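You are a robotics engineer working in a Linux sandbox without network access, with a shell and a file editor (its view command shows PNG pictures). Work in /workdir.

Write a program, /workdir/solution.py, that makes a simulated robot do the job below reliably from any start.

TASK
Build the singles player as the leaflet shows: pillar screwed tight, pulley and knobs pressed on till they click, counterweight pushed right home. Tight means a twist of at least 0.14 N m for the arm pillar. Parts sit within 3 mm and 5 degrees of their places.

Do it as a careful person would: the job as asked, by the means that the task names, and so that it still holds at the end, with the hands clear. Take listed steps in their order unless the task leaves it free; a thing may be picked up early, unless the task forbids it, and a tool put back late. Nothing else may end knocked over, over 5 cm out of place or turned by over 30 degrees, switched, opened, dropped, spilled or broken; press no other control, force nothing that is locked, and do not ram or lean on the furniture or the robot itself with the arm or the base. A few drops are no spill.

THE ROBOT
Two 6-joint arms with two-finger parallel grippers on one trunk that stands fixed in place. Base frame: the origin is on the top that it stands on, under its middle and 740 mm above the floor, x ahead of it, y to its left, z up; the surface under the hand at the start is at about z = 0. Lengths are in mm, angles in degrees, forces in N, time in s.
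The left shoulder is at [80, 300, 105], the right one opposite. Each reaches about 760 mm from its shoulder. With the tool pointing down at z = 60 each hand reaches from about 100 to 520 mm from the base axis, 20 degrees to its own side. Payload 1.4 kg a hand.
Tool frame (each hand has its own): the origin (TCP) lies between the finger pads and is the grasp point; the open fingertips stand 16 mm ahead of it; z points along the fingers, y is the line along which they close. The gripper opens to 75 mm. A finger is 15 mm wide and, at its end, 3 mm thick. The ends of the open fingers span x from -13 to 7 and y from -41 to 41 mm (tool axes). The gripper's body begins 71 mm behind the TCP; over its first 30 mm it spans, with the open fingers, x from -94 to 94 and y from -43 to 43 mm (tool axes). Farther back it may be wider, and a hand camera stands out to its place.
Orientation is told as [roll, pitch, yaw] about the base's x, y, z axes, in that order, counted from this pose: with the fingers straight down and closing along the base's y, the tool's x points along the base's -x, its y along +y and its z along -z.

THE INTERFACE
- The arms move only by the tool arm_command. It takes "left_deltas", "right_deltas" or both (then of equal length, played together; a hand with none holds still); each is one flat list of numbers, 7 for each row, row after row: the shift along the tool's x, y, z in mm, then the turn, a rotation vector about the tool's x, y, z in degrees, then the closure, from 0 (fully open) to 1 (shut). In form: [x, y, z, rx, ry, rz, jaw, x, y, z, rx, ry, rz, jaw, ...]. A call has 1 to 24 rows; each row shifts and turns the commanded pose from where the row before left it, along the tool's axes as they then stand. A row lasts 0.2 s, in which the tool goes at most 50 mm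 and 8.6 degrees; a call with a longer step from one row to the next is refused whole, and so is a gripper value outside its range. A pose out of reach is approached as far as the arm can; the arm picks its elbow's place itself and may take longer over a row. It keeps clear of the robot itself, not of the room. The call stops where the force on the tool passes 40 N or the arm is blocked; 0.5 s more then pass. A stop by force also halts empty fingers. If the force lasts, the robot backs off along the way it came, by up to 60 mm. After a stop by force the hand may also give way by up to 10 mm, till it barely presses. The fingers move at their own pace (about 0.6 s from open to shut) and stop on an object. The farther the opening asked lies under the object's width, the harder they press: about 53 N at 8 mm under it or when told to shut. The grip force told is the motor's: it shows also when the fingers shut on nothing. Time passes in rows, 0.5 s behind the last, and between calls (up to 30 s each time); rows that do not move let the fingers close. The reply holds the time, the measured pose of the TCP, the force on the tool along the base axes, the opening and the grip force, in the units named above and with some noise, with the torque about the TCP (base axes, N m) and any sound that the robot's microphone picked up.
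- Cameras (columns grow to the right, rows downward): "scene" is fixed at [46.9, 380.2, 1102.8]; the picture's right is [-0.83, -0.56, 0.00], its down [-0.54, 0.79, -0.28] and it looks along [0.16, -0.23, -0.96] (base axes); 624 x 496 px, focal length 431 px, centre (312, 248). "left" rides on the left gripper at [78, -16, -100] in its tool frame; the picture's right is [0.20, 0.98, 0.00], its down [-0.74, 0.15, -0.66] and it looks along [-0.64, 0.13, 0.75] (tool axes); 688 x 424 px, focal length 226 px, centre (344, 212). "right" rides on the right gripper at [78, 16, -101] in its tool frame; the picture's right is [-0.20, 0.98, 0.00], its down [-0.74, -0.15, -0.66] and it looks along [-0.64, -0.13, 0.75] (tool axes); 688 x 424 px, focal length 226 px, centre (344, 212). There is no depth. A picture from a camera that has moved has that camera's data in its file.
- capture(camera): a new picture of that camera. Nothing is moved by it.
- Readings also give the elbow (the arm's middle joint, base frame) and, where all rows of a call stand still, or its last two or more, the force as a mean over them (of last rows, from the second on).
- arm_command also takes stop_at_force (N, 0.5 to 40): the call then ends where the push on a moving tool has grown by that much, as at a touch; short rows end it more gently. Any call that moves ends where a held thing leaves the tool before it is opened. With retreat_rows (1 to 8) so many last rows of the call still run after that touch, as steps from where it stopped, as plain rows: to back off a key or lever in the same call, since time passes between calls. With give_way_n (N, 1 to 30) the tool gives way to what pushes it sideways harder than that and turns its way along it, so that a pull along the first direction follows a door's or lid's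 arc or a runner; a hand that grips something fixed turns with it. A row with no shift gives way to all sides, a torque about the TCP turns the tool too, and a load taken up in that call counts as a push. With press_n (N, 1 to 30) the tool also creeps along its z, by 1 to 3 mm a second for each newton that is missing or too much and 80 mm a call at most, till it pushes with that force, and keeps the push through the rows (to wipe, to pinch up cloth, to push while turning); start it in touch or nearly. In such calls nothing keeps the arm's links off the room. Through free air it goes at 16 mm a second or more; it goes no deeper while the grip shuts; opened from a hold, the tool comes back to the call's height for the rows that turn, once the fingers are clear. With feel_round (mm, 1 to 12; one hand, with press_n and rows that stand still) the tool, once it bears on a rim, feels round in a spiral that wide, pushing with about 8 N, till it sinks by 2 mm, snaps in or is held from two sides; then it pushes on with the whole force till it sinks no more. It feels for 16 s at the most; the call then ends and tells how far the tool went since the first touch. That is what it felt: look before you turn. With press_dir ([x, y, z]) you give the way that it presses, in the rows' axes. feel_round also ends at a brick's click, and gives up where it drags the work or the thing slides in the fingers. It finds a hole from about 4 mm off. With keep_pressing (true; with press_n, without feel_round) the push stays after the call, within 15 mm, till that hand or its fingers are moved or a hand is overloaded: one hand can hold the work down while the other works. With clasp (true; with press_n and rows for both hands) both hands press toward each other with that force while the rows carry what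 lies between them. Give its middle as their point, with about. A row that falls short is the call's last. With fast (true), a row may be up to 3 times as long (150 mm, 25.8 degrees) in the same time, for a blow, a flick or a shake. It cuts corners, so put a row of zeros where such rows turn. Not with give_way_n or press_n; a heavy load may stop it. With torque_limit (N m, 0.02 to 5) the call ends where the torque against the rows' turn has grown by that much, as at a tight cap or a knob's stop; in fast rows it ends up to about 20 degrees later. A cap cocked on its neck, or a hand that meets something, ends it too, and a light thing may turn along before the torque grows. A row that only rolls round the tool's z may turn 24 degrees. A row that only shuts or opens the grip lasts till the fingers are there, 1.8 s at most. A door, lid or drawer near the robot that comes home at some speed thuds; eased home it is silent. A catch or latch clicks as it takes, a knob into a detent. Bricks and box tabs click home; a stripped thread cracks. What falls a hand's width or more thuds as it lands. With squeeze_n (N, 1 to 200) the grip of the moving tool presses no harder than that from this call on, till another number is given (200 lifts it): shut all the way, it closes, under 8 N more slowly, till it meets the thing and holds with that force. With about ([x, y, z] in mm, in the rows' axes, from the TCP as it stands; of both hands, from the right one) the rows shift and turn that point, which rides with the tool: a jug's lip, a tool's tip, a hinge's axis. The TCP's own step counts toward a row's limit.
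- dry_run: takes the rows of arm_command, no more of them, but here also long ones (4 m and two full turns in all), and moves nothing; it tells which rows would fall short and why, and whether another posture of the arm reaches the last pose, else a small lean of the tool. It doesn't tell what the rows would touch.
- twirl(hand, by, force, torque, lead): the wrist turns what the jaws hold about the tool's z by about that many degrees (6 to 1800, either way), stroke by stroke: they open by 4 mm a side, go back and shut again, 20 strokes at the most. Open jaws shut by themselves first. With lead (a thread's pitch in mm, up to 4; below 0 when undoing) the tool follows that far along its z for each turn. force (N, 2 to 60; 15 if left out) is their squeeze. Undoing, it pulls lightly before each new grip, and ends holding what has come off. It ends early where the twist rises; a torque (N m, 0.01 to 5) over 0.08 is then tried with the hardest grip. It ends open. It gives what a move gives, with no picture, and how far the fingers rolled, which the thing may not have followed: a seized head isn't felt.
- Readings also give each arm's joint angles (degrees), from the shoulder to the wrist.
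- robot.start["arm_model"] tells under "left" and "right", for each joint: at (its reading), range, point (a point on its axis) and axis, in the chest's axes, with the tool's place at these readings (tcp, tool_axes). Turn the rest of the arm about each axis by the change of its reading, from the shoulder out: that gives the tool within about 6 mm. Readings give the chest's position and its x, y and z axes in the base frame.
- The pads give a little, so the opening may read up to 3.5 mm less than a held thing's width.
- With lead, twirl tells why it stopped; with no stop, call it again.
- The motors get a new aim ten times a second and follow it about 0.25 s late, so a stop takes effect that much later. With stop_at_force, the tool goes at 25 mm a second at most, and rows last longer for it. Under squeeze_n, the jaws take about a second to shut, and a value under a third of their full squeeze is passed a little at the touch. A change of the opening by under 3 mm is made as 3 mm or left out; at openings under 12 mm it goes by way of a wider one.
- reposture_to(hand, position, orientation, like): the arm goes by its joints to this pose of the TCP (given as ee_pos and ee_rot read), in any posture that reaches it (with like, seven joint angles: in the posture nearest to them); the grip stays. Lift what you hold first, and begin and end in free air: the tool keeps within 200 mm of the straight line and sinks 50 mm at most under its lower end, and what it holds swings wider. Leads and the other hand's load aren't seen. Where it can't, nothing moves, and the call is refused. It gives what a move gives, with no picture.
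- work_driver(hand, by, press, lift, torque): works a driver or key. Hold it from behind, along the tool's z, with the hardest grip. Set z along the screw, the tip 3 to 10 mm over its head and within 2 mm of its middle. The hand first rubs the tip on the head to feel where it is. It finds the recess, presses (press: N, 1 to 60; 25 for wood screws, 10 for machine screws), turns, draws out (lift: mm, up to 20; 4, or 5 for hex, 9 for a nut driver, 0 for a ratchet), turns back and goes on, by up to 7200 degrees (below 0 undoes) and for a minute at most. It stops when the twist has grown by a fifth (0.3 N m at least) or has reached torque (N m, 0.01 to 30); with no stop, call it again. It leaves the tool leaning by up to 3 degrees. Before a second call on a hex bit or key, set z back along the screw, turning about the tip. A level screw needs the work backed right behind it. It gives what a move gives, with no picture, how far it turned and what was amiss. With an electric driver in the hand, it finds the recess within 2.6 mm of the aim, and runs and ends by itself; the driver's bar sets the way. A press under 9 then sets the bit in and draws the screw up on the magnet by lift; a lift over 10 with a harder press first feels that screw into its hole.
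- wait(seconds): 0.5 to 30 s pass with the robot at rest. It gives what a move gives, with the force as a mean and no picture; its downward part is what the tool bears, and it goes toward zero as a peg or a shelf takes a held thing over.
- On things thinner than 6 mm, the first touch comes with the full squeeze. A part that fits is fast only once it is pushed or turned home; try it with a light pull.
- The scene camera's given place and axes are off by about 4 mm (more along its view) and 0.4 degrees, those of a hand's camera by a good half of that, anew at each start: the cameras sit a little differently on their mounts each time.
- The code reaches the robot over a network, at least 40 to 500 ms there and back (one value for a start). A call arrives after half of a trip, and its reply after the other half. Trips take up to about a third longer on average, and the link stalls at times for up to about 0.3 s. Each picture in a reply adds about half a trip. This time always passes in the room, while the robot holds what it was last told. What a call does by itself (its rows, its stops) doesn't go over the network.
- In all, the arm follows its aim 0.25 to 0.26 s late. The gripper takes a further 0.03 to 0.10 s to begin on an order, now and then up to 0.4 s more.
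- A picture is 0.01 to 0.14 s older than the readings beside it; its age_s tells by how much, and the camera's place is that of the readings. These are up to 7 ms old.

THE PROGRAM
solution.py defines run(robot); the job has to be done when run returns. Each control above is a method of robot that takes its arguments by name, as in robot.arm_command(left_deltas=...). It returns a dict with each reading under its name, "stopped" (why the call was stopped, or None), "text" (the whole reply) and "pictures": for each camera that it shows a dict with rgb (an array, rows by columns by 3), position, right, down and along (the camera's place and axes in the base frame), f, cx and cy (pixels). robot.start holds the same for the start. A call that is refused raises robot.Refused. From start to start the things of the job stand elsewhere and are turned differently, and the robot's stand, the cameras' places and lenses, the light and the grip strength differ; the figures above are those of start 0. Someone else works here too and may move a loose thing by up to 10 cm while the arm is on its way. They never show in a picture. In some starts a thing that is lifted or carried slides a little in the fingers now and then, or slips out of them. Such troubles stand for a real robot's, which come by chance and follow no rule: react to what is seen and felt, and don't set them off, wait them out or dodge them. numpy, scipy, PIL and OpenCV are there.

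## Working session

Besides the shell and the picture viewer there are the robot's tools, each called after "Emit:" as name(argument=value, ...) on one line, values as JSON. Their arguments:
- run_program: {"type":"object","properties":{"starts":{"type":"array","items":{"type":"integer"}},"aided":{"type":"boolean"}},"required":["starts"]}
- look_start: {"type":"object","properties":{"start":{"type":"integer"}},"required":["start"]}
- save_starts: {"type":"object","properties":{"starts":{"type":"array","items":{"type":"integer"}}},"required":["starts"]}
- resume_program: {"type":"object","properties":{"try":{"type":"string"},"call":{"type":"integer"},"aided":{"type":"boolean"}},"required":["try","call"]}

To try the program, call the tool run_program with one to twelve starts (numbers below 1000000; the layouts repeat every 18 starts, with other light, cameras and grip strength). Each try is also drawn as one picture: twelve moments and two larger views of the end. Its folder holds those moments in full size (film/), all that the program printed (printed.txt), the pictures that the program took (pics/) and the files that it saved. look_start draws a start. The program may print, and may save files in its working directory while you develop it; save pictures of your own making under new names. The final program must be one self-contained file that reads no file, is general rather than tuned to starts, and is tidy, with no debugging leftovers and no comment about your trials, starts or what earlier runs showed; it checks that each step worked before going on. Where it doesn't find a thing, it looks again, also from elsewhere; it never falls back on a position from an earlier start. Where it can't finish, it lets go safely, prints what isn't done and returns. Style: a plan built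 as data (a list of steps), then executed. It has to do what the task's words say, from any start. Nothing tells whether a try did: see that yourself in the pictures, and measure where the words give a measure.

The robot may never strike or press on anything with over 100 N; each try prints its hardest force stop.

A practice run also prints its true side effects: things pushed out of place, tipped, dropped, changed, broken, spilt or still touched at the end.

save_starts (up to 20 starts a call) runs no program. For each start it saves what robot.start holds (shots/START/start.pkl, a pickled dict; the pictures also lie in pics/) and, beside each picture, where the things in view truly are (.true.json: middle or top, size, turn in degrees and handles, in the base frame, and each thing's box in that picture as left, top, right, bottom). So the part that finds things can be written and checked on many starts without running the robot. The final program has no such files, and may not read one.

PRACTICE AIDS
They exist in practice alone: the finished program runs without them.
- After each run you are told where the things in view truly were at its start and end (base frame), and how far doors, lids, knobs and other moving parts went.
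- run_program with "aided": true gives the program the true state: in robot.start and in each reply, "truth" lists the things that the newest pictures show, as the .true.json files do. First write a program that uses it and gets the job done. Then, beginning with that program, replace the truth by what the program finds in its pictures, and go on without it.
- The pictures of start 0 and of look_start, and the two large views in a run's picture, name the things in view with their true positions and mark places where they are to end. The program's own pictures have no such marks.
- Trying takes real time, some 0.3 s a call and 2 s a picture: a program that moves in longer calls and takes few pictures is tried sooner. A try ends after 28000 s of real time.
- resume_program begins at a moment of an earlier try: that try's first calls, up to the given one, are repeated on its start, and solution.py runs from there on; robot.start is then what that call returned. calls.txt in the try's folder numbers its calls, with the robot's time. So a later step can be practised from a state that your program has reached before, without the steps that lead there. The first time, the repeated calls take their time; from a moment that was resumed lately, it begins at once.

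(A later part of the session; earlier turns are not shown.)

```bash
cd /workdir && cat src/a_geom.py src/b_kit.py
```

```text
"""Builds the singles player from its kit, with two soft arms that work by sight and feel.

The arms first calibrate themselves on the plinth and the mat and find the parts by fitting
models to their pictures. Then they work through PLAN, one part after the other.
Lengths are in mm and angles in degrees; a pose is a 4 x 4 matrix.
"""
import copy
import itertools
import re
from collections import namedtuple
from contextlib import suppress
from dataclasses import dataclass, replace
from functools import cache
from operator import attrgetter

import cv2
import numpy as np
from scipy.optimize import least_squares, linprog
from scipy.spatial import ConvexHull
from scipy.spatial.transform import Rotation


class Trouble(Exception):
    """A move did not work out as it was meant to."""


class Adrift(Trouble):
    """The plinth has been moved."""


class Astray(Trouble):
    """A part is not where, or not as, it was thought to be."""


# ---------------------------------------------------------------- poses and solids

EYE = np.eye(4)
UP = np.array([0., 0., 1.])


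def shift(x=0., y=0., z=0.):
    T = EYE.copy()
    T[:3, 3] = x, y, z
    return T


def turn(i, j, angle):
    T = EYE.copy()
    T[i, i] = T[j, j] = np.cos(np.radians(angle))
    T[j, i] = np.sin(np.radians(angle))
    T[i, j] = -T[j, i]
    return T


def rx(angle):
    return turn(1, 2, angle)


def ry(angle):
    return turn(2, 0, angle)


def rz(angle):
    return turn(0, 1, angle)


def twist(v):
    """The pose that a shift and a rotation vector make."""
    T = shift(*v[:3])
    T[:3, :3] = cv2.Rodrigues(np.radians(np.asarray(v[3:], float)))[0]
    return T


def untwist(T):
    w = np.array([T[2, 1] - T[1, 2], T[0, 2] - T[2, 0], T[1, 0] - T[0, 1]]) / 2
    sine = norm(w)
    angle = np.degrees(np.arctan2(sine, (np.trace(T) - 2) / 2))
    return np.r_[T[:3, 3], w * angle / max(sine, 1e-12)]


def inv(T):
    out = EYE.copy()
    out[:3, :3] = T[:3, :3].T
    out[:3, 3] = -T[:3, 3] @ T[:3, :3]
    return out


def move(T, points):
    return np.asarray(points) @ T[:3, :3].T + T[:3, 3]


def unmove(T, points):
    return (points - T[:3, 3]) @ T[:3, :3]


def norm(v):
    return np.sqrt(np.einsum('...i,...i', v, v))


def unit(v):
    return v / np.maximum(norm(v), 1e-12)[..., None]


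def heading(v):
    return np.degrees(np.arctan2(v[1], v[0]))


def levelled(X, z):
    """The pose X set upright at height z."""
    return shift(X[0, 3], X[1, 3], z) @ rz(heading(X[:, 0]))


def untilted(X):
    """The turn of X, with its steepest axis set plumb."""
    steepest = X[:3, np.argmax(abs(X[2, :3]))]
    axis = np.cross(steepest * np.sign(steepest[2]), UP)
    return twist(np.r_[0, 0, 0, unit(axis) * np.degrees(np.arcsin(norm(axis)))]) @ shift(*-X[:3, 3]) @ X


def dotted(lines, step):
    """Points along straight lines, and the lines' direction at each."""
    points, ways = [np.zeros((0, 3))], [np.zeros((0, 3))]
    for a, b in lines:
        a, b = np.asarray(a, float), np.asarray(b, float)
        n = max(1, int(norm(b - a) / step))
        points.append(a + (np.arange(n)[:, None] + .5) / n * (b - a))
        ways.append(np.tile(unit(b - a), (n, 1)))
    return np.vstack(points), np.vstack(ways)


def loop(corners):
    return list(zip(corners, corners[1:] + corners[:1]))


def circle(radius, z, n):
    a = np.arange(n) * 2 * np.pi / n
    return np.c_[radius * np.cos(a), radius * np.sin(a), z + 0 * a]


class Solid:
    """A convex body, or a ring if it has a bore along its own z; `at` places it, and `lines` show on it."""

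    def __init__(self, corners, at=EYE, bore=0., colour=None, lines=(), step=1.2):
        corners = np.asarray(corners, float)
        hull = ConvexHull(corners)
        self.at, self.bore, self.colour = at, bore, colour
        self.corners = corners[hull.vertices]
        self.planes = hull.equations[np.unique(hull.equations.round(3), axis=0, return_index=True)[1]]
        self.middle = (corners.min(0) + corners.max(0)) / 2
        self.centre, self.radius = move(at, self.middle), norm(corners - self.middle).max()
        creases = [corners[np.delete(face, k)] for i, face in enumerate(hull.simplices)
                   for k, j in enumerate(hull.neighbors[i])
                   if i < j and hull.equations[i, :3] @ hull.equations[j, :3] < .999]
        self.dots = np.vstack([self.corners, dotted(creases, max(3.5, self.radius / 12))[0]])
        self.rims = dotted(lines, step)

    def moved(self, T):
        other = copy.copy(self)
        other.at, other.centre = T @ self.at, move(T, self.centre)
        return other

    def grown(self, by):
        other = copy.copy(self)
        other.planes, other.radius = self.planes - (0, 0, 0, by), self.radius + by
        return other

    def gap(self, points):
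        """How far each point lies outside, at least."""
        p = unmove(self.at, points)
        gaps = (p @ self.planes[:, :3].T + self.planes[:, 3]).max(-1)
        return np.maximum(gaps, self.bore - norm(p[..., :2])) if self.bore else gaps

    def hides(self, eye, points, grow=0.):
        """Which points this body screens from the eye."""
        eye = unmove(self.at, eye)
        rays = unmove(self.at, points) - eye
        far = norm(rays)
        rays /= far[:, None]
        to = self.middle - eye
        near = np.flatnonzero(to @ to - (rays @ to) ** 2 < (self.radius + grow) ** 2)
        hidden = np.zeros(len(points), bool)
        if len(near):
            rays = rays[near]
            slope = rays @ self.planes[:, :3].T
            meet = (grow - .05 - self.planes[:, :3] @ eye - self.planes[:, 3]) / (slope + 1e-12)
            enter = np.where(slope < 0, meet, 0).max(1)
            leave = np.minimum(np.where(slope >= 0, meet, 1e9).min(1), far[near] - .3)
            widest = np.maximum(*(norm((eye + rays * t[:, None])[:, :2]) for t in (enter, leave)))
            hidden[near] = (enter < leave) & (widest >= self.bore - grow)
        return hidden

    def limbs(self, eye):
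        """The lines of the outline that depend on where it is seen from."""
        return []

    def edges(self, eye):
        points, ways = dotted(self.limbs(unmove(self.at, eye)), 1.2)
        return (move(self.at, np.vstack([self.rims[0], points])),
                np.vstack([self.rims[1], ways]) @ self.at[:3, :3].T)


class Lathe(Solid):
    """A turned body, given by (radius, z) pairs; marks are further circles that show."""

    def __init__(self, profile, marks=(), **more):
        widest = max(r for r, _ in profile)
        sides = 12 if widest < 5 else 24 if widest < 50 else 48
        super().__init__(np.vstack([circle(r, z, sides) for r, z in profile]), **more)
        self.profile = profile
        rims = np.vstack([circle(r, z, int(14 + 24 * np.sqrt(max(r - 2, 0)))) for r, z in [*profile, *marks]])
        self.rims = rims, unit(np.cross(UP, rims))
        if self.bore:
            self.dots = np.vstack([self.dots, *(circle(self.bore, z, 48) for _, z in profile)])

    def limbs(self, eye):
        lines = []
        for (r0, z0), (r1, z1) in zip(self.profile, self.profile[1:]):
            cosine = (r0 + (r1 - r0) * (eye[2] - z0) / (z1 - z0)) / max(norm(eye[:2]), 1e-6)
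            if abs(cosine) < 1 and z1 - z0 > 2.5:
                for side in (1, -1):
                    T = rz(heading(eye) + side * np.degrees(np.arccos(cosine)))
                    lines.append(move(T, [(r0, 0, z0), (r1, 0, z1)]))
        return lines


class Box(Solid):
    """A box whose upright edges may be rounded; marks are further lines that show."""

    def __init__(self, low, high, rounded=0., marks=(), **more):
        (x0, y0, z0), (x1, y1, z1) = low, high
        self.rounded, self.span = rounded, (z0, z1)
        self.posts = np.array([(x1, y1), (x0, y1), (x0, y0), (x1, y0)]) - rounded * np.array(
            [(1, 1), (-1, 1), (-1, -1), (1, -1)])
        ring = [post + rounded * np.array([np.cos(a), np.sin(a)]) for i, post in enumerate(self.posts)
                for a in (i + np.linspace(0, 1, 4 if rounded else 1)) * np.pi / 2]
        lines = [line for z in self.span for line in loop([(*p, z) for p in ring])]
        uprights = [] if rounded else [((*p, z0), (*p, z1)) for p in ring]
        super().__init__([(*p, z) for p in ring for z in self.span], lines=[*lines, *uprights, *marks], **more)

    def limbs(self, eye):
        lines = []
        for (i, post), side in itertools.product(enumerate(self.posts if self.rounded else []), (1, -1)):
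            away = eye[:2] - post
            a = np.radians(heading(away)) + side * np.arccos(min(1, self.rounded / norm(away)))
            if (a - i * np.pi / 2) % (2 * np.pi) < np.pi / 2:
                lines.append([(*(post + self.rounded * np.array([np.cos(a), np.sin(a)])), z) for z in self.span])
        return lines


def placed(solids, T):
    return [solid.moved(T) for solid in solids]


def dots_of(solids):
    return np.vstack([move(solid.at, solid.dots) for solid in solids])


class Obstacles:
    """Solids that stand on the table, gathered for quick questions about the room between them."""

    def __init__(self, solids):
        self.solids = solids
        self.centres = np.array([s.centre for s in solids])
        self.radii = np.array([s.radius for s in solids])
        self.dots = [move(s.at, s.dots) for s in solids]

    def room(self, movers, enough, hopeless=0.):
        """The least gap to the moving solids; it counts no further than `enough`."""
        least = enough
        for mover in movers:
            dots = move(mover.at, mover.dots)
            for i in np.flatnonzero(mover.gap(self.centres) - self.radii < least):
                if self.solids[i].gap(mover.centre) - mover.radius < least:
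                    least = min(least, self.solids[i].gap(dots).min(), mover.gap(self.dots[i]).min())
                    if least < hopeless:
                        return least
        return least


# ---------------------------------------------------------------- the kit and the leaflet's steps

MAT_TOP, CRADLE_BED, PLINTH_TOP = 8., 11., 46.
TABLE_END = 600.    # how far the table reaches to either side of the mat's middle
SPINDLE, IDLER_POST, MOTOR = shift(-38.1, 5.1), shift(-68.8, 36), shift(-87.2, 54.4)
STUD, SOCKET = shift(100.3, 58.3), shift(100.4, -32)
VOLUME_SHAFT, SPEED_SHAFT = shift(45, -84.1), shift(-112.2, -86.3)


def rod(radius, z0, z1, **more):
    return Lathe([(radius, z0), (radius, z1)], **more)


def ring(radius, bore, height, **more):
    return rod(radius, 0, height, bore=bore, marks=[(bore, 0), (bore, height)], **more)


def frame(x, y, z):
    return loop([(x, y, z), (-x, y, z), (-x, -y, z), (x, -y, z)])


def fork(x, y, top, gap, floor):
    """A black bar with a slot across its top."""
    outline = [(x, 0), (x, top), (gap, top), (gap, floor), (-gap, floor), (-gap, top), (-x, top), (-x, 0)]
    front, back = ([(a, side, z) for a, z in outline] for side in (y, -y))
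    blocks = ((-x, x), (0, floor), [*loop(front), *loop(back), *zip(front, back)]), *(
        ((side * gap, side * x), (floor, top), []) for side in (1, -1))
    return [Solid(list(itertools.product(xs, (-y, y), zs)), lines=lines, colour='black') for xs, zs, lines in blocks]


PLINTH = [Box((-135, -107.9, -30.4), (135, 107.9, 0), 7.5, step=3, colour='brown'),
          rod(3.5, 0, 46.5, at=SPINDLE), rod(3, 0, 18.3, at=IDLER_POST),
          rod(2.5, 0, 12.5, at=MOTOR), rod(7.6, 0, 1, at=MOTOR),
          rod(4.1, 0, 12.8, at=STUD), rod(16, 0, 1.1, at=STUD),
          rod(3, 0, 9.9, at=VOLUME_SHAFT), rod(3, 0, 10, at=SPEED_SHAFT),
          Box((-12.2, -10.25, 0), (12.2, 10.25, 11.7), 2, frame(8.4, 6.3, 11.7), at=SOCKET)]
MAT = [Box((-155, -410, -8), (155, 410, 0), 20, step=6, colour='blue')]
CRADLE = [Box((-14, -15, 0), (14, 15, 6), at=shift(y=-275))]
LEAFLET = [Solid([(x, y, z) for x, z in ((0, 0), (135, 265), (193, 0)) for y in (-210, 210)], colour='white')]
TABLE = Box((-70, -900, -40), (900, 900, 0), step=100)
MAST = [rod(49, 0, 45), rod(38, 45, 115), Solid(np.vstack([circle(24, 100, 8), circle(30, 650, 8) - (190, 0, 0)]))]
FOOT_PLATES = [Box((6, y - 114, 0), (103, y + 114, 12), step=100) for y in (300, -300)]


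@dataclass(eq=False)
class Part:
    """A loose part. Its own frame has z along its bore or post, and its foot at z = 0."""
    name: str
    solids: list            # the fingers take the first of them
    band: tuple             # the stretch of z where they may take it
    folds: int = 0          # how many ways round it fits; 0 for any
    sides: tuple = ()       # if it is not round: the turns about z from which it can be taken
    two_faced: bool = False  # the same either way up
    spare: float = 1.7      # how far the fingertips stay above its underside
    swinging: int = 0       # how many of its last solids shift with the play that it has when it is built in

    def width(self, side):
        return np.ptp(move(rz(-side), self.solids[0].corners)[:, 1])

    def lowest(self, X):
        return min(move(X @ solid.at, solid.corners)[:, 2].min() for solid in self.solids)

    def middle(self, X):
        return move(X, self.solids[0].middle)

    def yaws(self, attitude, step):
        """The turns about the upright, so far apart, that make a difference to the part in that attitude."""
        if abs(attitude[2, 2]) < .5:
            return range(0, 180 if self.two_faced else 360, step)
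        return range(0, 360 // self.folds if self.folds else 1, step)

    def attitudes(self):
        """The ways in which it may come to rest, upright first."""
        ways = [EYE, ry(90)] + [ry(180)] * (not self.two_faced) + [ry(-90), rx(90)] * bool(self.folds)
        extents = [np.ptp(dots_of(placed(self.solids, way)), axis=0) for way in ways]
        return [way for way, size in zip(ways, extents) if way is EYE or size[2] < 2 * size.min()]


ALONG_TUBE = shift(0, 0, 12) @ rx(-90)
PIVOT_TO_WEIGHT, WEIGHT_LENGTH = 27., 18.3      # the first from the pivot's front to the seated weight's
BEARING = Part('brass bearing', [Lathe([(13.45, 0), (13.9, .45), (13.9, 9.55), (13.45, 10)], [(3.9, 0), (3.9, 10)],
                                       colour='yellow')], (0, 10), two_faced=True)
HUB = Part('platter hub', [rod(26, 0, 10, marks=[(4, 0)], colour='black'),
                           Lathe([(15.1, 10), (15.1, 18.5), (13.6, 20)], [(3.7, 20)], colour='black')], (0, 10))
PULLEY = Part('motor pulley', [Lathe([(8, 0), (8, 14.85), (7.25, 16)], [(3.3, 0)], colour='yellow')], (0, 16))
IDLER = Part('idler wheel', [rod(17, 0, 17.2, marks=[(3.8, 0), (3.8, 17.2)], colour='orange')], (0, 17),
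             two_faced=True)
PLATTER = Part('spoked platter', [ring(24.9, 15.7, 10, colour='grey'), ring(86, 64.6, 10, colour='grey'),
                                  *(Box((24, -7.5, 1), (64.6, 7.5, 9), step=2.5, at=rz(a), colour='grey')
                                    for a in (45, 135, 225, 315))],
               (0, 10), folds=4, sides=(0, 90, 180, 270), two_faced=True, swinging=4)
ADAPTER = Part('singles adapter', [Lathe([(18.5, 0), (18.5, 9.9), (15.1, 14.4)], [(3.7, 14.4), (3.7, 0)],
                                         colour='yellow')], (0, 10))
PILLAR = Part('arm pillar', [Lathe([(13.2, 0), (13.2, 29), (12.2, 30)], [(4.5, 0)], colour='grey'),
                             Lathe([(3, 30), (3, 52.7), (1.8, 54)], colour='grey')], (6, 30))
REST = Part('arm rest', fork(7.8, 5.7, 48, 5.6, 39.2), (18, 39), folds=2, sides=(0, 90, 180, 270))
TONE_ARM = Part('tone arm', [rod(11.9, 0, 22, marks=[(4, 22)], colour='black'),
                             rod(4.55, -124.8, -8, at=ALONG_TUBE, colour='grey'),
                             rod(7, 10, 15.6, at=ALONG_TUBE, colour='black'),
                             rod(4.3, 15.6, 41.1, at=ALONG_TUBE, colour='grey'),
                             Box((-8.9, -156.3, 13), (8.9, -124.8, 16.6), colour='black'),
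                             Box((-6.4, -154.2, 0), (6.4, -133.5, 13), colour='red'),
                             Box((8.9, -146.4, 14.6), (21.1, -141.7, 15.8), colour='black')],
                (0, 22), folds=1, sides=(90, 270, 65, 115, 245, 295), swinging=6)
WEIGHT = Part('counterweight', [rod(11.6, 0, WEIGHT_LENGTH, marks=[(5.3, 0), (5.3, WEIGHT_LENGTH)], colour='black')],
              (0, 18), two_faced=True, spare=6, swinging=1)
VOLUME_KNOB = Part('volume knob', [Lathe([(14.25, 0), (14.25, 16.8), (13.05, 18)], [(4, 0)], colour='cream')],
                   (2.5, 18))
SPEED_KNOB = Part('speed knob', [Lathe([(10.25, 0), (10.25, 16.8), (9, 18)], [(4, 0)], colour='red')], (2.5, 18))


@dataclass(eq=False)
class Step:
    part: Part
    how: str            # 'slip' on, 'press' on, 'click' on, 'screw' on, or 'squeeze' on from behind
    seat: np.ndarray    # where it ends, in the plinth's frame
    travel: float       # how far it slides along its own z from the first touch to its seat
    stiff: float = 0.   # the last stretch of that way, which takes more than a light push

    @property
    def force(self):
        """The most that it may take to push the part to its seat."""
        return 30 if self.how in ('press', 'click') else 12


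PLAN = [
    Step(BEARING, 'press', SPINDLE, 46.5, 39),
    Step(HUB, 'slip', SPINDLE @ shift(z=10), 36.5),
    Step(PULLEY, 'click', MOTOR @ shift(z=2), 10.5, 3.5),
    Step(IDLER, 'slip', IDLER_POST, 18.3),
    Step(PLATTER, 'slip', SPINDLE @ shift(z=20), 10),
    Step(ADAPTER, 'slip', SPINDLE @ shift(z=30), 16.5),
    Step(PILLAR, 'screw', STUD @ shift(z=2), 10.8, 4.2),
    Step(REST, 'slip', SOCKET, 11.7),
    Step(TONE_ARM, 'slip', STUD @ shift(z=32), 24),
    Step(WEIGHT, 'squeeze', STUD @ shift(z=32) @ ALONG_TUBE @ shift(z=15.6), 25.7, 19),
    Step(VOLUME_KNOB, 'click', VOLUME_SHAFT @ shift(z=1), 9, 2.5),
    Step(SPEED_KNOB, 'click', SPEED_SHAFT @ shift(z=1), 9, 2.5),
]
PARTS = [step.part for step in PLAN]
```

```bash
cd /workdir && cat src/c_sight.py src/d_arm.py
```

```text
# ---------------------------------------------------------------- pictures and model fitting

COARSE = (7, 5, 3.5, 2.3, 1.5, 1, .7, .6)       # how far off, in pixels, an edge is looked for, round by round
FINE = COARSE[2:]
SUPPORT = attrgetter('support')

# Colours as log(red / green), log(blue / green) and log(brightness / the mat's), with how far each strays.
COLOURS = {'table': ((.14, -.32, .1), (.055, .075, .28)),
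           'blue': ((-.17, .17, 0), (.035, .035, .35)),
           'brown': ((.33, -.26, -.45), (.06, .08, .3)),
           'white': ((.02, -.04, .55), (.04, .06, .2)),
           'grey': ((-.01, 0, .05), (.05, .07, .28)),
           'black': ((-.02, .04, -1.1), (.07, .1, .4)),
           'red': ((1.05, -.07, -.25), (.25, .12, .35)),
           'orange': ((.65, -.58, -.1), (.12, .14, .35)),
           'yellow': ((.2, -1.15, -.2), (.12, .33, .55)),
           'cream': ((.06, -.22, .38), (.03, .05, .17))}
NAMES = list(COLOURS)
MISTAKEN = {('grey', 'white'): 1, ('grey', 'cream'): .5, ('grey', 'black'): .2, ('cream', 'white'): .9,
            ('cream', 'grey'): .3, ('black', 'grey'): .2, ('red', 'orange'): .3, ('orange', 'red'): .3}   # true, seen
LIKENESS = np.array([[MISTAKEN.get((true, seen), true == seen) for true in NAMES] for seen in NAMES], np.float32)


class Camera:
    """One of the robot's cameras; the mat's blue in its first pictures sets its white balance."""

    def __init__(self, robot, name):
        self.robot, self.name = robot, name
        self.samples = []       # tones from where the mat is to be expected

    def capture(self):
        view = View(self.robot.capture(camera=self.name)['pictures'][self.name])
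        view.names = self.colour_names(view)
        return view

    def mat_tone(self, view, tones):
        """How the mat looks to this camera: it is the bluest thing on the table in front of the robot."""
        if len(self.samples) < 12:
            v, u = np.mgrid[:view.size[1]:6, :view.size[0]:6].reshape(2, -1)
            rays = view.rays(np.c_[u, v])
            spots = view.eye - rays * view.eye[2] / np.minimum(rays[:, 2:], -.01)
            self.samples.append(tones[v, u][(abs(spots[:, :2] - (355, 0)) < (150, 550)).all(1)])
        samples = np.vstack(self.samples)
        blueness = samples[:, 1] - samples[:, 0]
        return np.median(samples[blueness > np.percentile(blueness, 95) - .12], axis=0)

    def colour_names(self, view):
        """The nearest of COLOURS for each pixel."""
        smooth = cv2.GaussianBlur(view.rgb.astype(np.float32), (0, 0), .6) + 4
        r, g, b = np.log(smooth).transpose(2, 0, 1)
        tones = np.dstack([r - g, b - g, np.log(smooth.mean(2))])
        tones -= np.float32(self.mat_tone(view, tones) - COLOURS['blue'][0])
        misses = [np.square(norm((tones - np.float32(mean)) / np.float32(stray))) + 2 * np.log(stray).sum()
                  for mean, stray in COLOURS.values()]
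        return np.where(smooth.min(2) > 224, NAMES.index('white'), np.argmin(misses, axis=0)).astype(np.uint8)


def camera_pose(picture):
    T = shift(*picture['position'])
    T[:3, :3] = Rotation.from_matrix(np.c_[picture['right'], picture['down'], picture['along']]).as_matrix()
    return T


class View:
    """A picture with its camera's pose and the parts of the robot that screen it."""

    def __init__(self, picture):
        self.rgb, self.T = picture['rgb'], camera_pose(picture)
        self.lab = cv2.cvtColor(self.rgb.astype(np.float32) / 255, cv2.COLOR_RGB2Lab)
        self.focal, self.centre = picture['f'], np.array([picture['cx'], picture['cy']]) - .5
        self.size = np.array(self.rgb.shape[1::-1])
        self.names, self.screens = None, []

    @property
    def eye(self):
        return self.T[:3, 3]

    def pixels(self, points):
        p = unmove(self.T, points)
        return self.centre + self.focal * p[..., :2] / np.maximum(p[..., 2:], 1e-3)

    def rays(self, pixels):
        flat = (pixels - self.centre) / self.focal
        return np.concatenate([flat, np.ones_like(flat[..., :1])], -1) @ self.T[:3, :3].T

    def sees(self, points, screens=(), own=()):
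        pixels = self.pixels(points)
        seen = np.flatnonzero(((pixels > 3) & (pixels < self.size - 4)).all(1))
        for solids, grow in ((own, 0), ([*self.screens, *screens], 1.3)):
            for solid in self.in_line(solids, points[seen]):
                seen = seen[~solid.hides(self.eye, points[seen], grow)]
        return np.bincount(seen, minlength=len(points)) > 0

    def in_line(self, solids, points):
        """Those solids that may lie between the eye and the points."""
        if not len(solids) or not len(points):
            return []
        to = np.array([solid.centre for solid in solids]) - self.eye
        middle = points.mean(0)
        ray = middle - self.eye
        share = np.clip(to @ ray / (ray @ ray), 0, 1)
        near = norm(to - share[:, None] * ray) < norm(points - middle).max() + 2 + np.array([s.radius for s in solids])
        return itertools.compress(solids, near)

    def evidence(self, colour, against, stride):
        """Far points behind a grid of pixels, with +1 where the colour shows and -1 where it plainly doesn't."""
        v, u = np.mgrid[stride // 2:self.size[1]:stride, stride // 2:self.size[0]:stride].reshape(2, -1)
        names = self.names[v, u]
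        votes = 1. * (names == NAMES.index(colour)) - np.isin(names, [NAMES.index(name) for name in against])
        far = self.eye + 3000 * self.rays(np.c_[u, v])
        on_table = TABLE.hides(self.eye, far) | (colour == 'white')
        keep = (votes != 0) & on_table & self.sees(self.eye + (far - self.eye) * .3)
        return far[keep], votes[keep]

    def contrast(self, solids, screens):
        """How much more the solids' colours show inside their outline than round it; None if they are out of sight."""
        dots = dots_of(solids)
        corners = self.pixels(dots)
        low, high = np.clip([corners.min(0) - 9, corners.max(0) + 9], 0, self.size - 1).astype(int)
        stride = int(np.sqrt(np.prod(high - low)) / 45) + 1
        v, u = np.mgrid[low[1]:high[1]:stride, low[0]:high[0]:stride].reshape(2, -1)
        rays, likeness = unit(self.rays(np.c_[u, v])), LIKENESS[self.names[v, u]]
        near, far = self.eye + rays * norm(dots.mean(0) - self.eye), self.eye + 3000 * rays
        inside, close, around = (np.array([solid.hides(self.eye, far, grow) for solid in solids]) for grow in (-1, 2, 7))
        own = np.array([likeness[:, NAMES.index(solid.colour)] for solid in solids])
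        shown = inside.any(0) & self.sees(near, screens)
        beside = around.any(0) & ~close.any(0) & self.sees(near)
        if shown.sum() < max(8, .3 * inside.any(0).sum()) or beside.sum() < 8:
            return None
        return (own * inside).max(0)[shown].mean() - (own * around).max(0)[beside].mean()

    def steps(self, pixels, along, across, reach):
        """Where the colour steps, looking across an edge from each pixel, and how much each step counts."""
        offsets = np.arange(-reach - 1, reach + 1.01, .5)
        grid = pixels[:, None] + offsets[:, None] * across[:, None]
        colours = sum(cv2.remap(self.lab, np.float32(grid + side * along[:, None]), None, cv2.INTER_CUBIC,
                                borderMode=cv2.BORDER_REPLICATE) for side in (-1, 0, 1)) / 3
        slope = norm((colours[:, 2:] - colours[:, :-2]) * (1, 1.5, 1.5))
        before, here, after = slope[:, :-2], slope[:, 1:-1], slope[:, 2:]
        peak = (here >= before) & (here > after) & (here > 1.5)
        where = offsets[2:-2] + peak * .25 * (before - after) / np.minimum(before - 2 * here + after, -1e-6)
        return where, peak * here ** 2.5 / (here ** 2 + 36)


@dataclass
class Fit:
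    pose: np.ndarray
    support: float      # the share of the model's visible edges that the pictures show
    count: int          # how many points of its edges were in view
    info: np.ndarray    # how firmly the pictures fix the pose


def fit(views, solids, X, spread, about=None, rounds=COARSE, screens=(), swell=1e-4):
    """Moves a model from the pose X till its edges lie on those in the pictures.

    `spread` tells how far it may shift and turn along the axes of the frame `about`,
    and `swell` by what share the thing may look larger or smaller than its model.
    """
    about = shift(*move(X, solids[0].middle)) if about is None else about
    prior, total, change = np.diag(1 / np.square([*spread, swell])), np.zeros(7), np.zeros(7)
    for blur in rounds:
        found, model = [], placed(solids, X)
        for view in views:
            points, ways = (np.vstack(a) for a in zip(*(solid.edges(view.eye) for solid in model)))
            seen = view.sees(points, screens, model)
            if seen.sum() < 5:
                continue
            points, pixels = points[seen], view.pixels(points[seen])
            along = unit(view.pixels(points + .1 * ways[seen]) - pixels)
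            across = np.c_[-along[:, 1], along[:, 0]]
            p = unmove(view.T, points)
            pull = np.c_[across, -(across * p[:, :2]).sum(1) / p[:, 2]] * view.focal / p[:, 2:]
            pull = pull @ view.T[:3, :3].T
            growth = (pull * (points - move(X, solids[0].middle))).sum(1)
            pull = pull @ about[:3, :3]
            found.append((np.c_[pull, np.radians(np.cross(unmove(about, points), pull)), growth],
                          *view.steps(pixels, along, across, np.ceil(2.5 * blur))))
        if not found:
            return Fit(X, 0., 0, np.zeros((6, 6)))
        J, where, worth = (np.vstack(a) for a in zip(*found))
        change[:6] = 0
        for _ in range(4):
            weights = worth * np.exp(-.5 * np.square((where - (J @ change)[:, None]) / blur))
            mass = weights.sum(1)
            sure = mass / (mass + .5)
            weighted = J.T * sure / (4 * blur ** 2)
            misses = (weights * where).sum(1) / (mass + 1e-9)
            change = np.linalg.solve(weighted @ J + prior, weighted @ misses - prior @ total)
        total[:6] += change[:6]
        X = about @ twist(change[:6]) @ inv(about) @ X
    return Fit(X, sure.mean(), len(sure), (weighted @ J)[:6, :6])


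def best_of(score, start, spread, rounds=9, tries=50):
    """Where the score is highest, by a shrinking random search."""
    random = np.random.default_rng(0)
    best, spread = np.array([start], float), np.array(spread, float)
    for _ in range(rounds):
        guesses = np.vstack([best, best.mean(0) + spread * random.normal(size=(tries, len(spread)))])
        best = guesses[np.argsort([-score(guess) for guess in guesses])[:8]]
        spread = .4 * spread + .6 * best.std(0)
    return best[0]


# ---------------------------------------------------------------- the arms

LOW = np.array([-148., -88, 27, -88, 2, -118])
HIGH = np.array([173., 118, 175, 88, 178, 118])
STRETCHED = 38.     # with the elbow straighter than this, the hand is hard to place
PLAY = np.array([.3, .7, .47, .34, .35, .4])       # how far friction lets each joint trail its command
STIFFNESS = np.array([80., 80, 80, 10, 10, 10])    # of the joints, in N m a radian
# How an arm differs from its readings: joint offsets, the sag of three joints, the shift and tilt of its foot.
USUAL_ERRORS = np.array([0, 0, .2, 0, 0, 0, .43, .13, .45, 0, 0, 0, -.1, -.7])
ERROR_SPREAD = np.array([1, 1, 1, 4, 3, 3, .2, .25, .3, 15, 10, 5, .5, .6])
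PARKED = np.array([-50., -25, 100, 75, 90, 0])
FLEX = .2           # mm a newton that the arm bends without its readings telling
OPEN = 75.
LEEWAY = 10.        # how much nearer than their rough shapes tell the robot may let a hand come to its own arm
GRIPPER = shift(-44, 0, -166.3) @ ry(180)

FINGER = np.array([(7.5, 0, 15.5), (-4, 0, 15.5), (-18, 0, 0), (-45, 0, -36), (-60, 0, -65), (8, 0, -65),
                   (7.5, 3, 15.5), (-4, 3, 15.5), (7.5, 7.6, -10), (8, 25, -55), (8, 25, -70), (-60, 25, -65)])
FINGERS = [Solid(FINGER * (1, side, 1)) for side in (1, -1)]
HAND = [Box((-94, -50, -105), (10, 50, -68), step=50), Box((-82, -38, -205), (-6, 38, -105), step=50)]
CAMERA_BODY = np.array([(x, y, z) for x in (62, 94) for y in (-33, 1) for z in (-84, -120)]
                       + [(0, y, z) for y in (-10, 10) for z in (-118, -145)])
LINKS = [rod(50, -105, 45), Box((-36, -40, 30), (36, 40, 300), step=50),
         Solid([(x, y, z) for y in (-42, 42) for x, z in ((-38, -36), (-38, 96), (40, -36), (280, 25), (280, 96))]),
         Solid([(x, y, z) for y in (-42, 42)
                for x, z in ((-40, -105), (-40, 30), (40, 30), (90, -36), (90, -110))])]

# Edges of the left gripper's two fingers that its camera sees, as from the finger's inner face.
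FINGER_EDGES = {-1: [((6.8, -2.1, 14.7), (6, -7.1, -11.2)), ((6, -7.1, -11.2), (7.2, -24.5, -55.5)),
                     ((7.8, -24.7, -62.3), (8, -4.8, -62.3)), ((-3.1, .9, 13.6), (-21.1, .7, -10.3)),
                     ((-21.1, .7, -10.3), (-40.3, .7, -52.6))],
                1: [((6.7, 2.5, 14.7), (5.9, 7.7, -10)), ((5.9, 7.7, -10), (7.3, 23.4, -53.3)),
                    ((6.6, -.7, 14.1), (7.4, 2.6, -54.2)), ((-18.7, .5, .6), (-43.1, .5, -33.8)),
                    ((7.8, -29.9, -64.2), (7.8, 22.1, -64.1))]}


class Wires(Solid):
    """Lines that show in a picture but screen nothing."""

    def hides(self, eye, points, grow=0.):
        return np.zeros(len(points), bool)


def fingers(width):
    return [finger.moved(shift(y=side * width / 2)) for finger, side in zip(FINGERS, (1, -1))]


def read_pose(position, orientation):
    return shift(*position) @ rz(orientation[2]) @ ry(orientation[1]) @ rx(orientation[0]) @ ry(180)


class Arm:
    """One arm: its kinematics as read and as calibrated, and moves that allow for its soft joints."""

    def __init__(self, robot, name, sounds):
        self.robot, self.name, self.side = robot, name, 1 if name == 'left' else -1
        self.camera, self.camera_body = Camera(robot, name), Solid(CAMERA_BODY * (1, self.side, 1))
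        self.foot, self.errors = np.array([60., 300 * self.side]), USUAL_ERRORS
        self.droop = np.zeros(6)        # the middle of each joint's play
        self.strain = np.zeros(6)       # how far the command leads each joint for the sake of a push
        self.jaw, self.sounds = OPEN, sounds
        self.take(robot.start)
        self.aim, self.home = self.frames(self.q)[-1], self.q
        self.rated_mount = self.mount = inv(self.aim) @ camera_pose(robot.start['pictures'][name])

    # Kinematics

    def frames(self, q):
        """The links' poses and the tool's, going by the readings alone."""
        foot = shift(*self.foot, 105) @ rz(-self.side * q[0])
        upper = foot @ shift(20) @ ry(q[1])
        fore = upper @ shift(z=264) @ ry(q[2] - 90)
        wrist = fore @ shift(245, 0, 60) @ ry(q[3] - 90)
        tool = wrist @ shift(z=-74) @ rx(self.side * (q[4] - 90)) @ rz(self.side * q[5]) @ GRIPPER
        return foot, upper, fore, wrist, tool

    def joints(self, T):
        """The inverse of frames; beyond the arm's length the elbow is straight."""
        T = T @ inv(GRIPPER)
        wrist = T[:3, 3] - (*self.foot, 105)
        azimuth = heading(wrist)
        M = rz(-azimuth) @ T
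        pitch = np.arctan2(M[0, 2], M[2, 2])
        angles = self.elbow(norm(wrist[:2]) - 20 + 74 * np.sin(pitch), wrist[2] + 74 * np.cos(pitch))
        return np.array([-self.side * azimuth, *angles, np.degrees(pitch) - sum(angles) + 180,
                         90 - self.side * np.degrees(np.arcsin(M[1, 2])), self.side * heading(M[1, 1::-1])])

    @staticmethod
    def elbow(out, up):
        """The shoulder's and the elbow's angle that put the forearm's end there."""
        fore = np.hypot(245, 60)
        cosine = np.clip((out ** 2 + up ** 2 - 264 ** 2 - fore ** 2) / (2 * 264 * fore), -1, 1)
        bend = np.arccos(cosine)
        return np.degrees([np.arctan2(out, up) - np.arctan2(fore * np.sin(bend), 264 + fore * cosine),
                           bend + np.arctan2(60, 245)])

    def offsets(self, q, errors):
        """How far the joints truly stand from their readings."""
        upper, fore, hand = np.radians(np.cumsum(q[1:4]) - (0, 90, 180))
        wrist = -1.04 * np.sin(hand)
        elbow = .1 * wrist + .44 * np.cos(fore) + .11 * np.sin(fore)
        return errors[:6] + np.r_[0, errors[6:9] * (elbow + .8 * np.sin(upper), elbow, wrist), 0, 0]

    def footing(self, errors):
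        return shift(*self.foot) @ twist(np.r_[errors[9:], 0]) @ shift(*-self.foot)

    def tool(self, q=None, errors=None):
        """Where the tool truly is."""
        q, errors = self.q if q is None else q, self.errors if errors is None else errors
        return self.footing(errors) @ self.frames(q + self.offsets(q, errors))[-1]

    def solve(self, T, spare=1.5):
        """The readings at which the tool truly is at T, or None if that is too near a joint's limit."""
        true = self.joints(inv(self.footing(self.errors)) @ T)
        q = true - self.offsets(true - self.errors[:6], self.errors)
        return q if (q > LOW + spare).all() and (q < HIGH - spare).all() else None

    def body(self, q=None, width=None):
        """The solids of the hand, and those of the links."""
        q = self.q if q is None else q
        *links, tool = self.footing(self.errors) @ self.frames(q + self.offsets(q, self.errors))
        hand = placed([*fingers(self.width if width is None else width), *HAND, self.camera_body], tool)
        return hand, [link.moved(T) for link, T in zip(LINKS, links)]

    # Commands

    def take(self, reply):
        self.q = self.joints(read_pose(reply[self.name + '_ee_pos'], reply[self.name + '_ee_rot']))
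        self.width, self.stopped, self.text = reply[self.name + '_width'], reply['stopped'], reply['text']
        self.sounds += re.findall('snap|click|pop', ''.join(re.findall('heard:.*', self.text)))

    def resign(self):
        """Gives up the commanded pose for the one that was reached, as the robot does after a stop."""
        self.aim, self.strain = self.frames(self.q)[-1], np.zeros(6)

    def send(self, aims, **options):
        """Commands these poses of the tool, in the readings' terms, one a row."""
        rows = []
        for aim in aims:
            step = untwist(inv(self.aim) @ aim)
            for left in range(int(max(norm(step[:3]) / 49, norm(step[3:]) / 8.4)) + 1, 0, -1):
                step = untwist(inv(self.aim) @ aim) / left
                rows.append([*step, 1 - self.jaw / OPEN])
                self.aim = self.aim @ twist(step)
        for i in range(0, len(rows), 24):
            self.take(self.robot.arm_command(**{self.name + '_deltas': np.ravel(rows[i:i + 24]).tolist()}, **options))
            if self.stopped or 'out of reach' in self.text:
                self.resign() if self.stopped else self.recentre()
                return False
        return True

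    def allows(self, path, last):
        """Whether the robot, which keeps well clear of itself, would go through the path's last postures."""
        picks = np.unique(np.linspace(0, len(path) - 1, 20).round().astype(int))
        aims = [self.aim, *(self.frames(path[i])[-1] for i in picks)]
        rows = [[*untwist(inv(a) @ b), 1 - self.jaw / OPEN] for a, b in zip(aims, aims[1:])]
        try:
            text = self.robot.dry_run(**{self.name + '_deltas': np.ravel(rows).tolist()})['text']
        except self.robot.Refused:
            return True
        short = re.search(r'short: row ([\d, ]+)', text)
        return not short or picks[int(re.findall(r'\d+', short[1])[-1]) - 1] < len(path) - last

    def cramped(self, q):
        """Whether the hand comes near the arm's own foot or the mast."""
        hand, links = self.body(q, OPEN)
        return Obstacles(links[:2] + MAST).room(hand, 36, 36) < 36

    def drive(self, path, strain=None, **options):
        """Takes the joints along a path, leading each by its play and, in touch, by the strain that it is to bear."""
        lead, at = np.clip(self.joints(self.aim) - self.q + self.droop - self.strain, -PLAY, PLAY) - self.droop, self.q
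        self.strain = np.zeros(6) if strain is None else strain
        way, run, aims = np.zeros(6), np.zeros(6), []
        for q in path:
            moving = abs(q - at) > .04
            now = np.where(moving, np.sign(q - at), way)
            run = np.where(now == way, run, 0) + moving * abs(q - at)
            lead = np.where(moving, now * PLAY - self.droop, lead)
            way, at = now, np.where(moving, q, at)
            aims.append(self.frames(np.clip(at + lead + self.strain, LOW + .2, HIGH - .2))[-1])
        done = self.send(aims, **options)
        if done and strain is None:
            self.droop += .4 * (run > .8) * (self.q - self.joints(self.aim) + way * PLAY - self.droop)
        return done

    def nudge(self, goal):
        """A small correction, made with the joints that can make it most exactly."""
        now = self.tool()
        lead = self.joints(self.aim) - self.q + self.droop
        J = np.array([untwist(inv(now) @ self.tool(self.q + row)) for row in np.eye(6)]).T
        scale = np.array([1, 1, 1, .6, .6, .8])
        J, miss = J * scale[:, None], untwist(inv(now) @ goal) * scale
        best = None
        for used in itertools.product((0, 1), repeat=6):
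            A = J * used
            change = np.linalg.solve(A.T @ A + .3 * np.eye(6), A.T @ miss)
            doubt = np.where(lead * np.sign(change) > .3 * PLAY, .1, .2)
            cost = np.square(miss - A @ change).sum() + np.square(A * doubt).sum()
            if best is None or cost < best[0]:
                best = cost, change
        way = np.sign(best[1])
        lead = np.where(way == 0, np.clip(lead, -.5 * PLAY, .5 * PLAY), way * np.maximum(lead * way, .65 * PLAY))
        if not self.send([self.frames(np.clip(self.q + best[1] + lead - self.droop, LOW + .2, HIGH - .2))[-1]]):
            raise Trouble(f'the {self.name} arm was stopped')

    def straight(self, goal, start=None, step=20.):
        """The joints' path for a straight move, or None if it leaves the arm's reach."""
        start = self.tool() if start is None else start
        v, swing = untwist(inv(start) @ goal), abs(self.joints(goal) - self.joints(start)).max()
        n = int(max(norm(v[:3]) / step, norm(v[3:]) / 5, swing / 3.5)) + 1
        path = [self.solve(start @ twist(v * t), .3) for t in np.r_[np.arange(1, n) / n, 1 - .2 / n, 1]]
        return None if any(q is None for q in path) else path

    def strain_for(self, force, q):
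        """How far the command must lead each joint for the tool to push with that force."""
        levers = np.array([self.tool(q + row)[:3, 3] for row in np.eye(6)]) - self.tool(q)[:3, 3]
        return np.degrees(np.degrees(levers / 1000) @ force / STIFFNESS)

    def glide(self, goal, step=20., force=None):
        """Moves the tool straight to the goal, pushing there with the force if one is given."""
        path = self.straight(goal, step=step)
        if path is None:
            raise Trouble(f'the {self.name} arm cannot reach there')
        if not self.drive(path, None if force is None else self.strain_for(force, self.q)) and force is None:
            raise Trouble(f'the {self.name} arm was stopped')

    def settle(self, goal, within):
        """Corrects the tool's pose in free air till it is within so many mm of the goal."""
        for _ in range(5):
            miss = untwist(inv(goal) @ self.tool())
            if norm(miss[:3]) < within and norm(miss[3:]) < 1.2:
                break
            self.nudge(goal)

    def off_line(self, goal, way):
        """How far the tool is beside the line that leads along `way` to the goal."""
        return norm(np.cross((self.tool() - goal)[:3, 3], way))

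    def creep(self, goal, way, until):
        """Steps along `way`, closely on the line to the goal, till that is `until` mm off. Tells if it got there."""
        stalls, was = 0, np.inf
        for _ in range(14):
            miss = (goal - self.tool())[:3, 3]
            short = miss @ way
            if short < until + .6:
                return True
            stalls, was = stalls + 1 if was - short < .3 else 0, short
            if stalls > 2:
                break
            stride = 1.7 if norm(miss - short * way) < .8 else .7
            self.nudge(shift(*way * (stride - short)) @ goal)
        return False

    def push(self, goal, way, most, beyond=1.5):
        """Goes on along `way` till it is past the goal, hears a snap or pushes with `most`.

        The tool keeps the goal's orientation but follows whatever guides it sideways. Gives how far it stays short.
        """
        force, was, heard = 0., None, len(self.sounds)
        for _ in range(25):
            at = self.tool()[:3, 3]
            short = (goal[:3, 3] - at) @ way + FLEX * force
            if was is not None:
                force = max(0., force + .7 * (stride - was + short))
                if short < -beyond or force > most or self.stopped or self.sounds[heard:]:
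                    break
            stride, was = np.clip(short + 3, 5, 5 if was is None else 9), short
            self.glide(shift(*at + stride * way - goal[:3, 3]) @ goal, 4, force * way)
        return short

    def ease(self):
        """Ends a push where the tool stands."""
        self.drive([self.q] * 2, np.zeros(6))

    def recentre(self):
        """Makes the present pose the commanded one, after a call that has moved the command by itself."""
        roll, pitch, yaw = Rotation.from_matrix((self.frames(self.q)[-1] @ ry(180))[:3, :3]).as_euler('xyz', degrees=True)
        self.resign()
        self.take(self.robot.reposture_to(hand=self.name, position=self.aim[:3, 3].tolist(), orientation=[roll, pitch, yaw]))

    def grip(self, width, **options):
        self.jaw = float(np.clip(width, 0, OPEN))
        self.send([self.aim], **options)

    # The hand's camera

    def look(self, beside):
        """Takes a picture; if the arm has stirred since it was last read, it waits and takes another."""
        for _ in range(4):
            view = self.camera.capture()
            if norm(view.eye - (self.frames(self.q)[-1] @ self.rated_mount)[:3, 3]) < 3:
                break
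            self.take(self.robot.wait(seconds=.5))
        view.arm, view.q, view.width, view.beside = self, self.q, self.width, beside
        self.aim_view(view)
        return view

    def aim_view(self, view):
        hand, links = self.body(view.q, view.width)
        view.T, view.screens = self.tool(view.q) @ self.mount, hand[:-1] + links[:2] + view.beside

    def find_mount(self, views):
        """Measures how the camera sits on the hand, from the open fingers in its pictures."""
        lines = [(np.array(line) + (0, side * OPEN / 2, 0)) * (1, self.side, 1)
                 for side, edges in FINGER_EDGES.items() for line in edges]
        views = [copy.copy(view) for view in views]
        for view in views:
            view.T, view.screens = self.rated_mount, []
        wires = [Wires(np.vstack(lines), lines=lines, step=2.5)]
        fits = [fit(views, wires, shift(x, y), (2.5, 2.5, 2.5, .2, .2, .2), self.rated_mount, FINE)
                for x in (-2.5, 2.5) for y in (-2, 2)]
        self.mount = inv(max(fits, key=SUPPORT).pose) @ self.rated_mount
```

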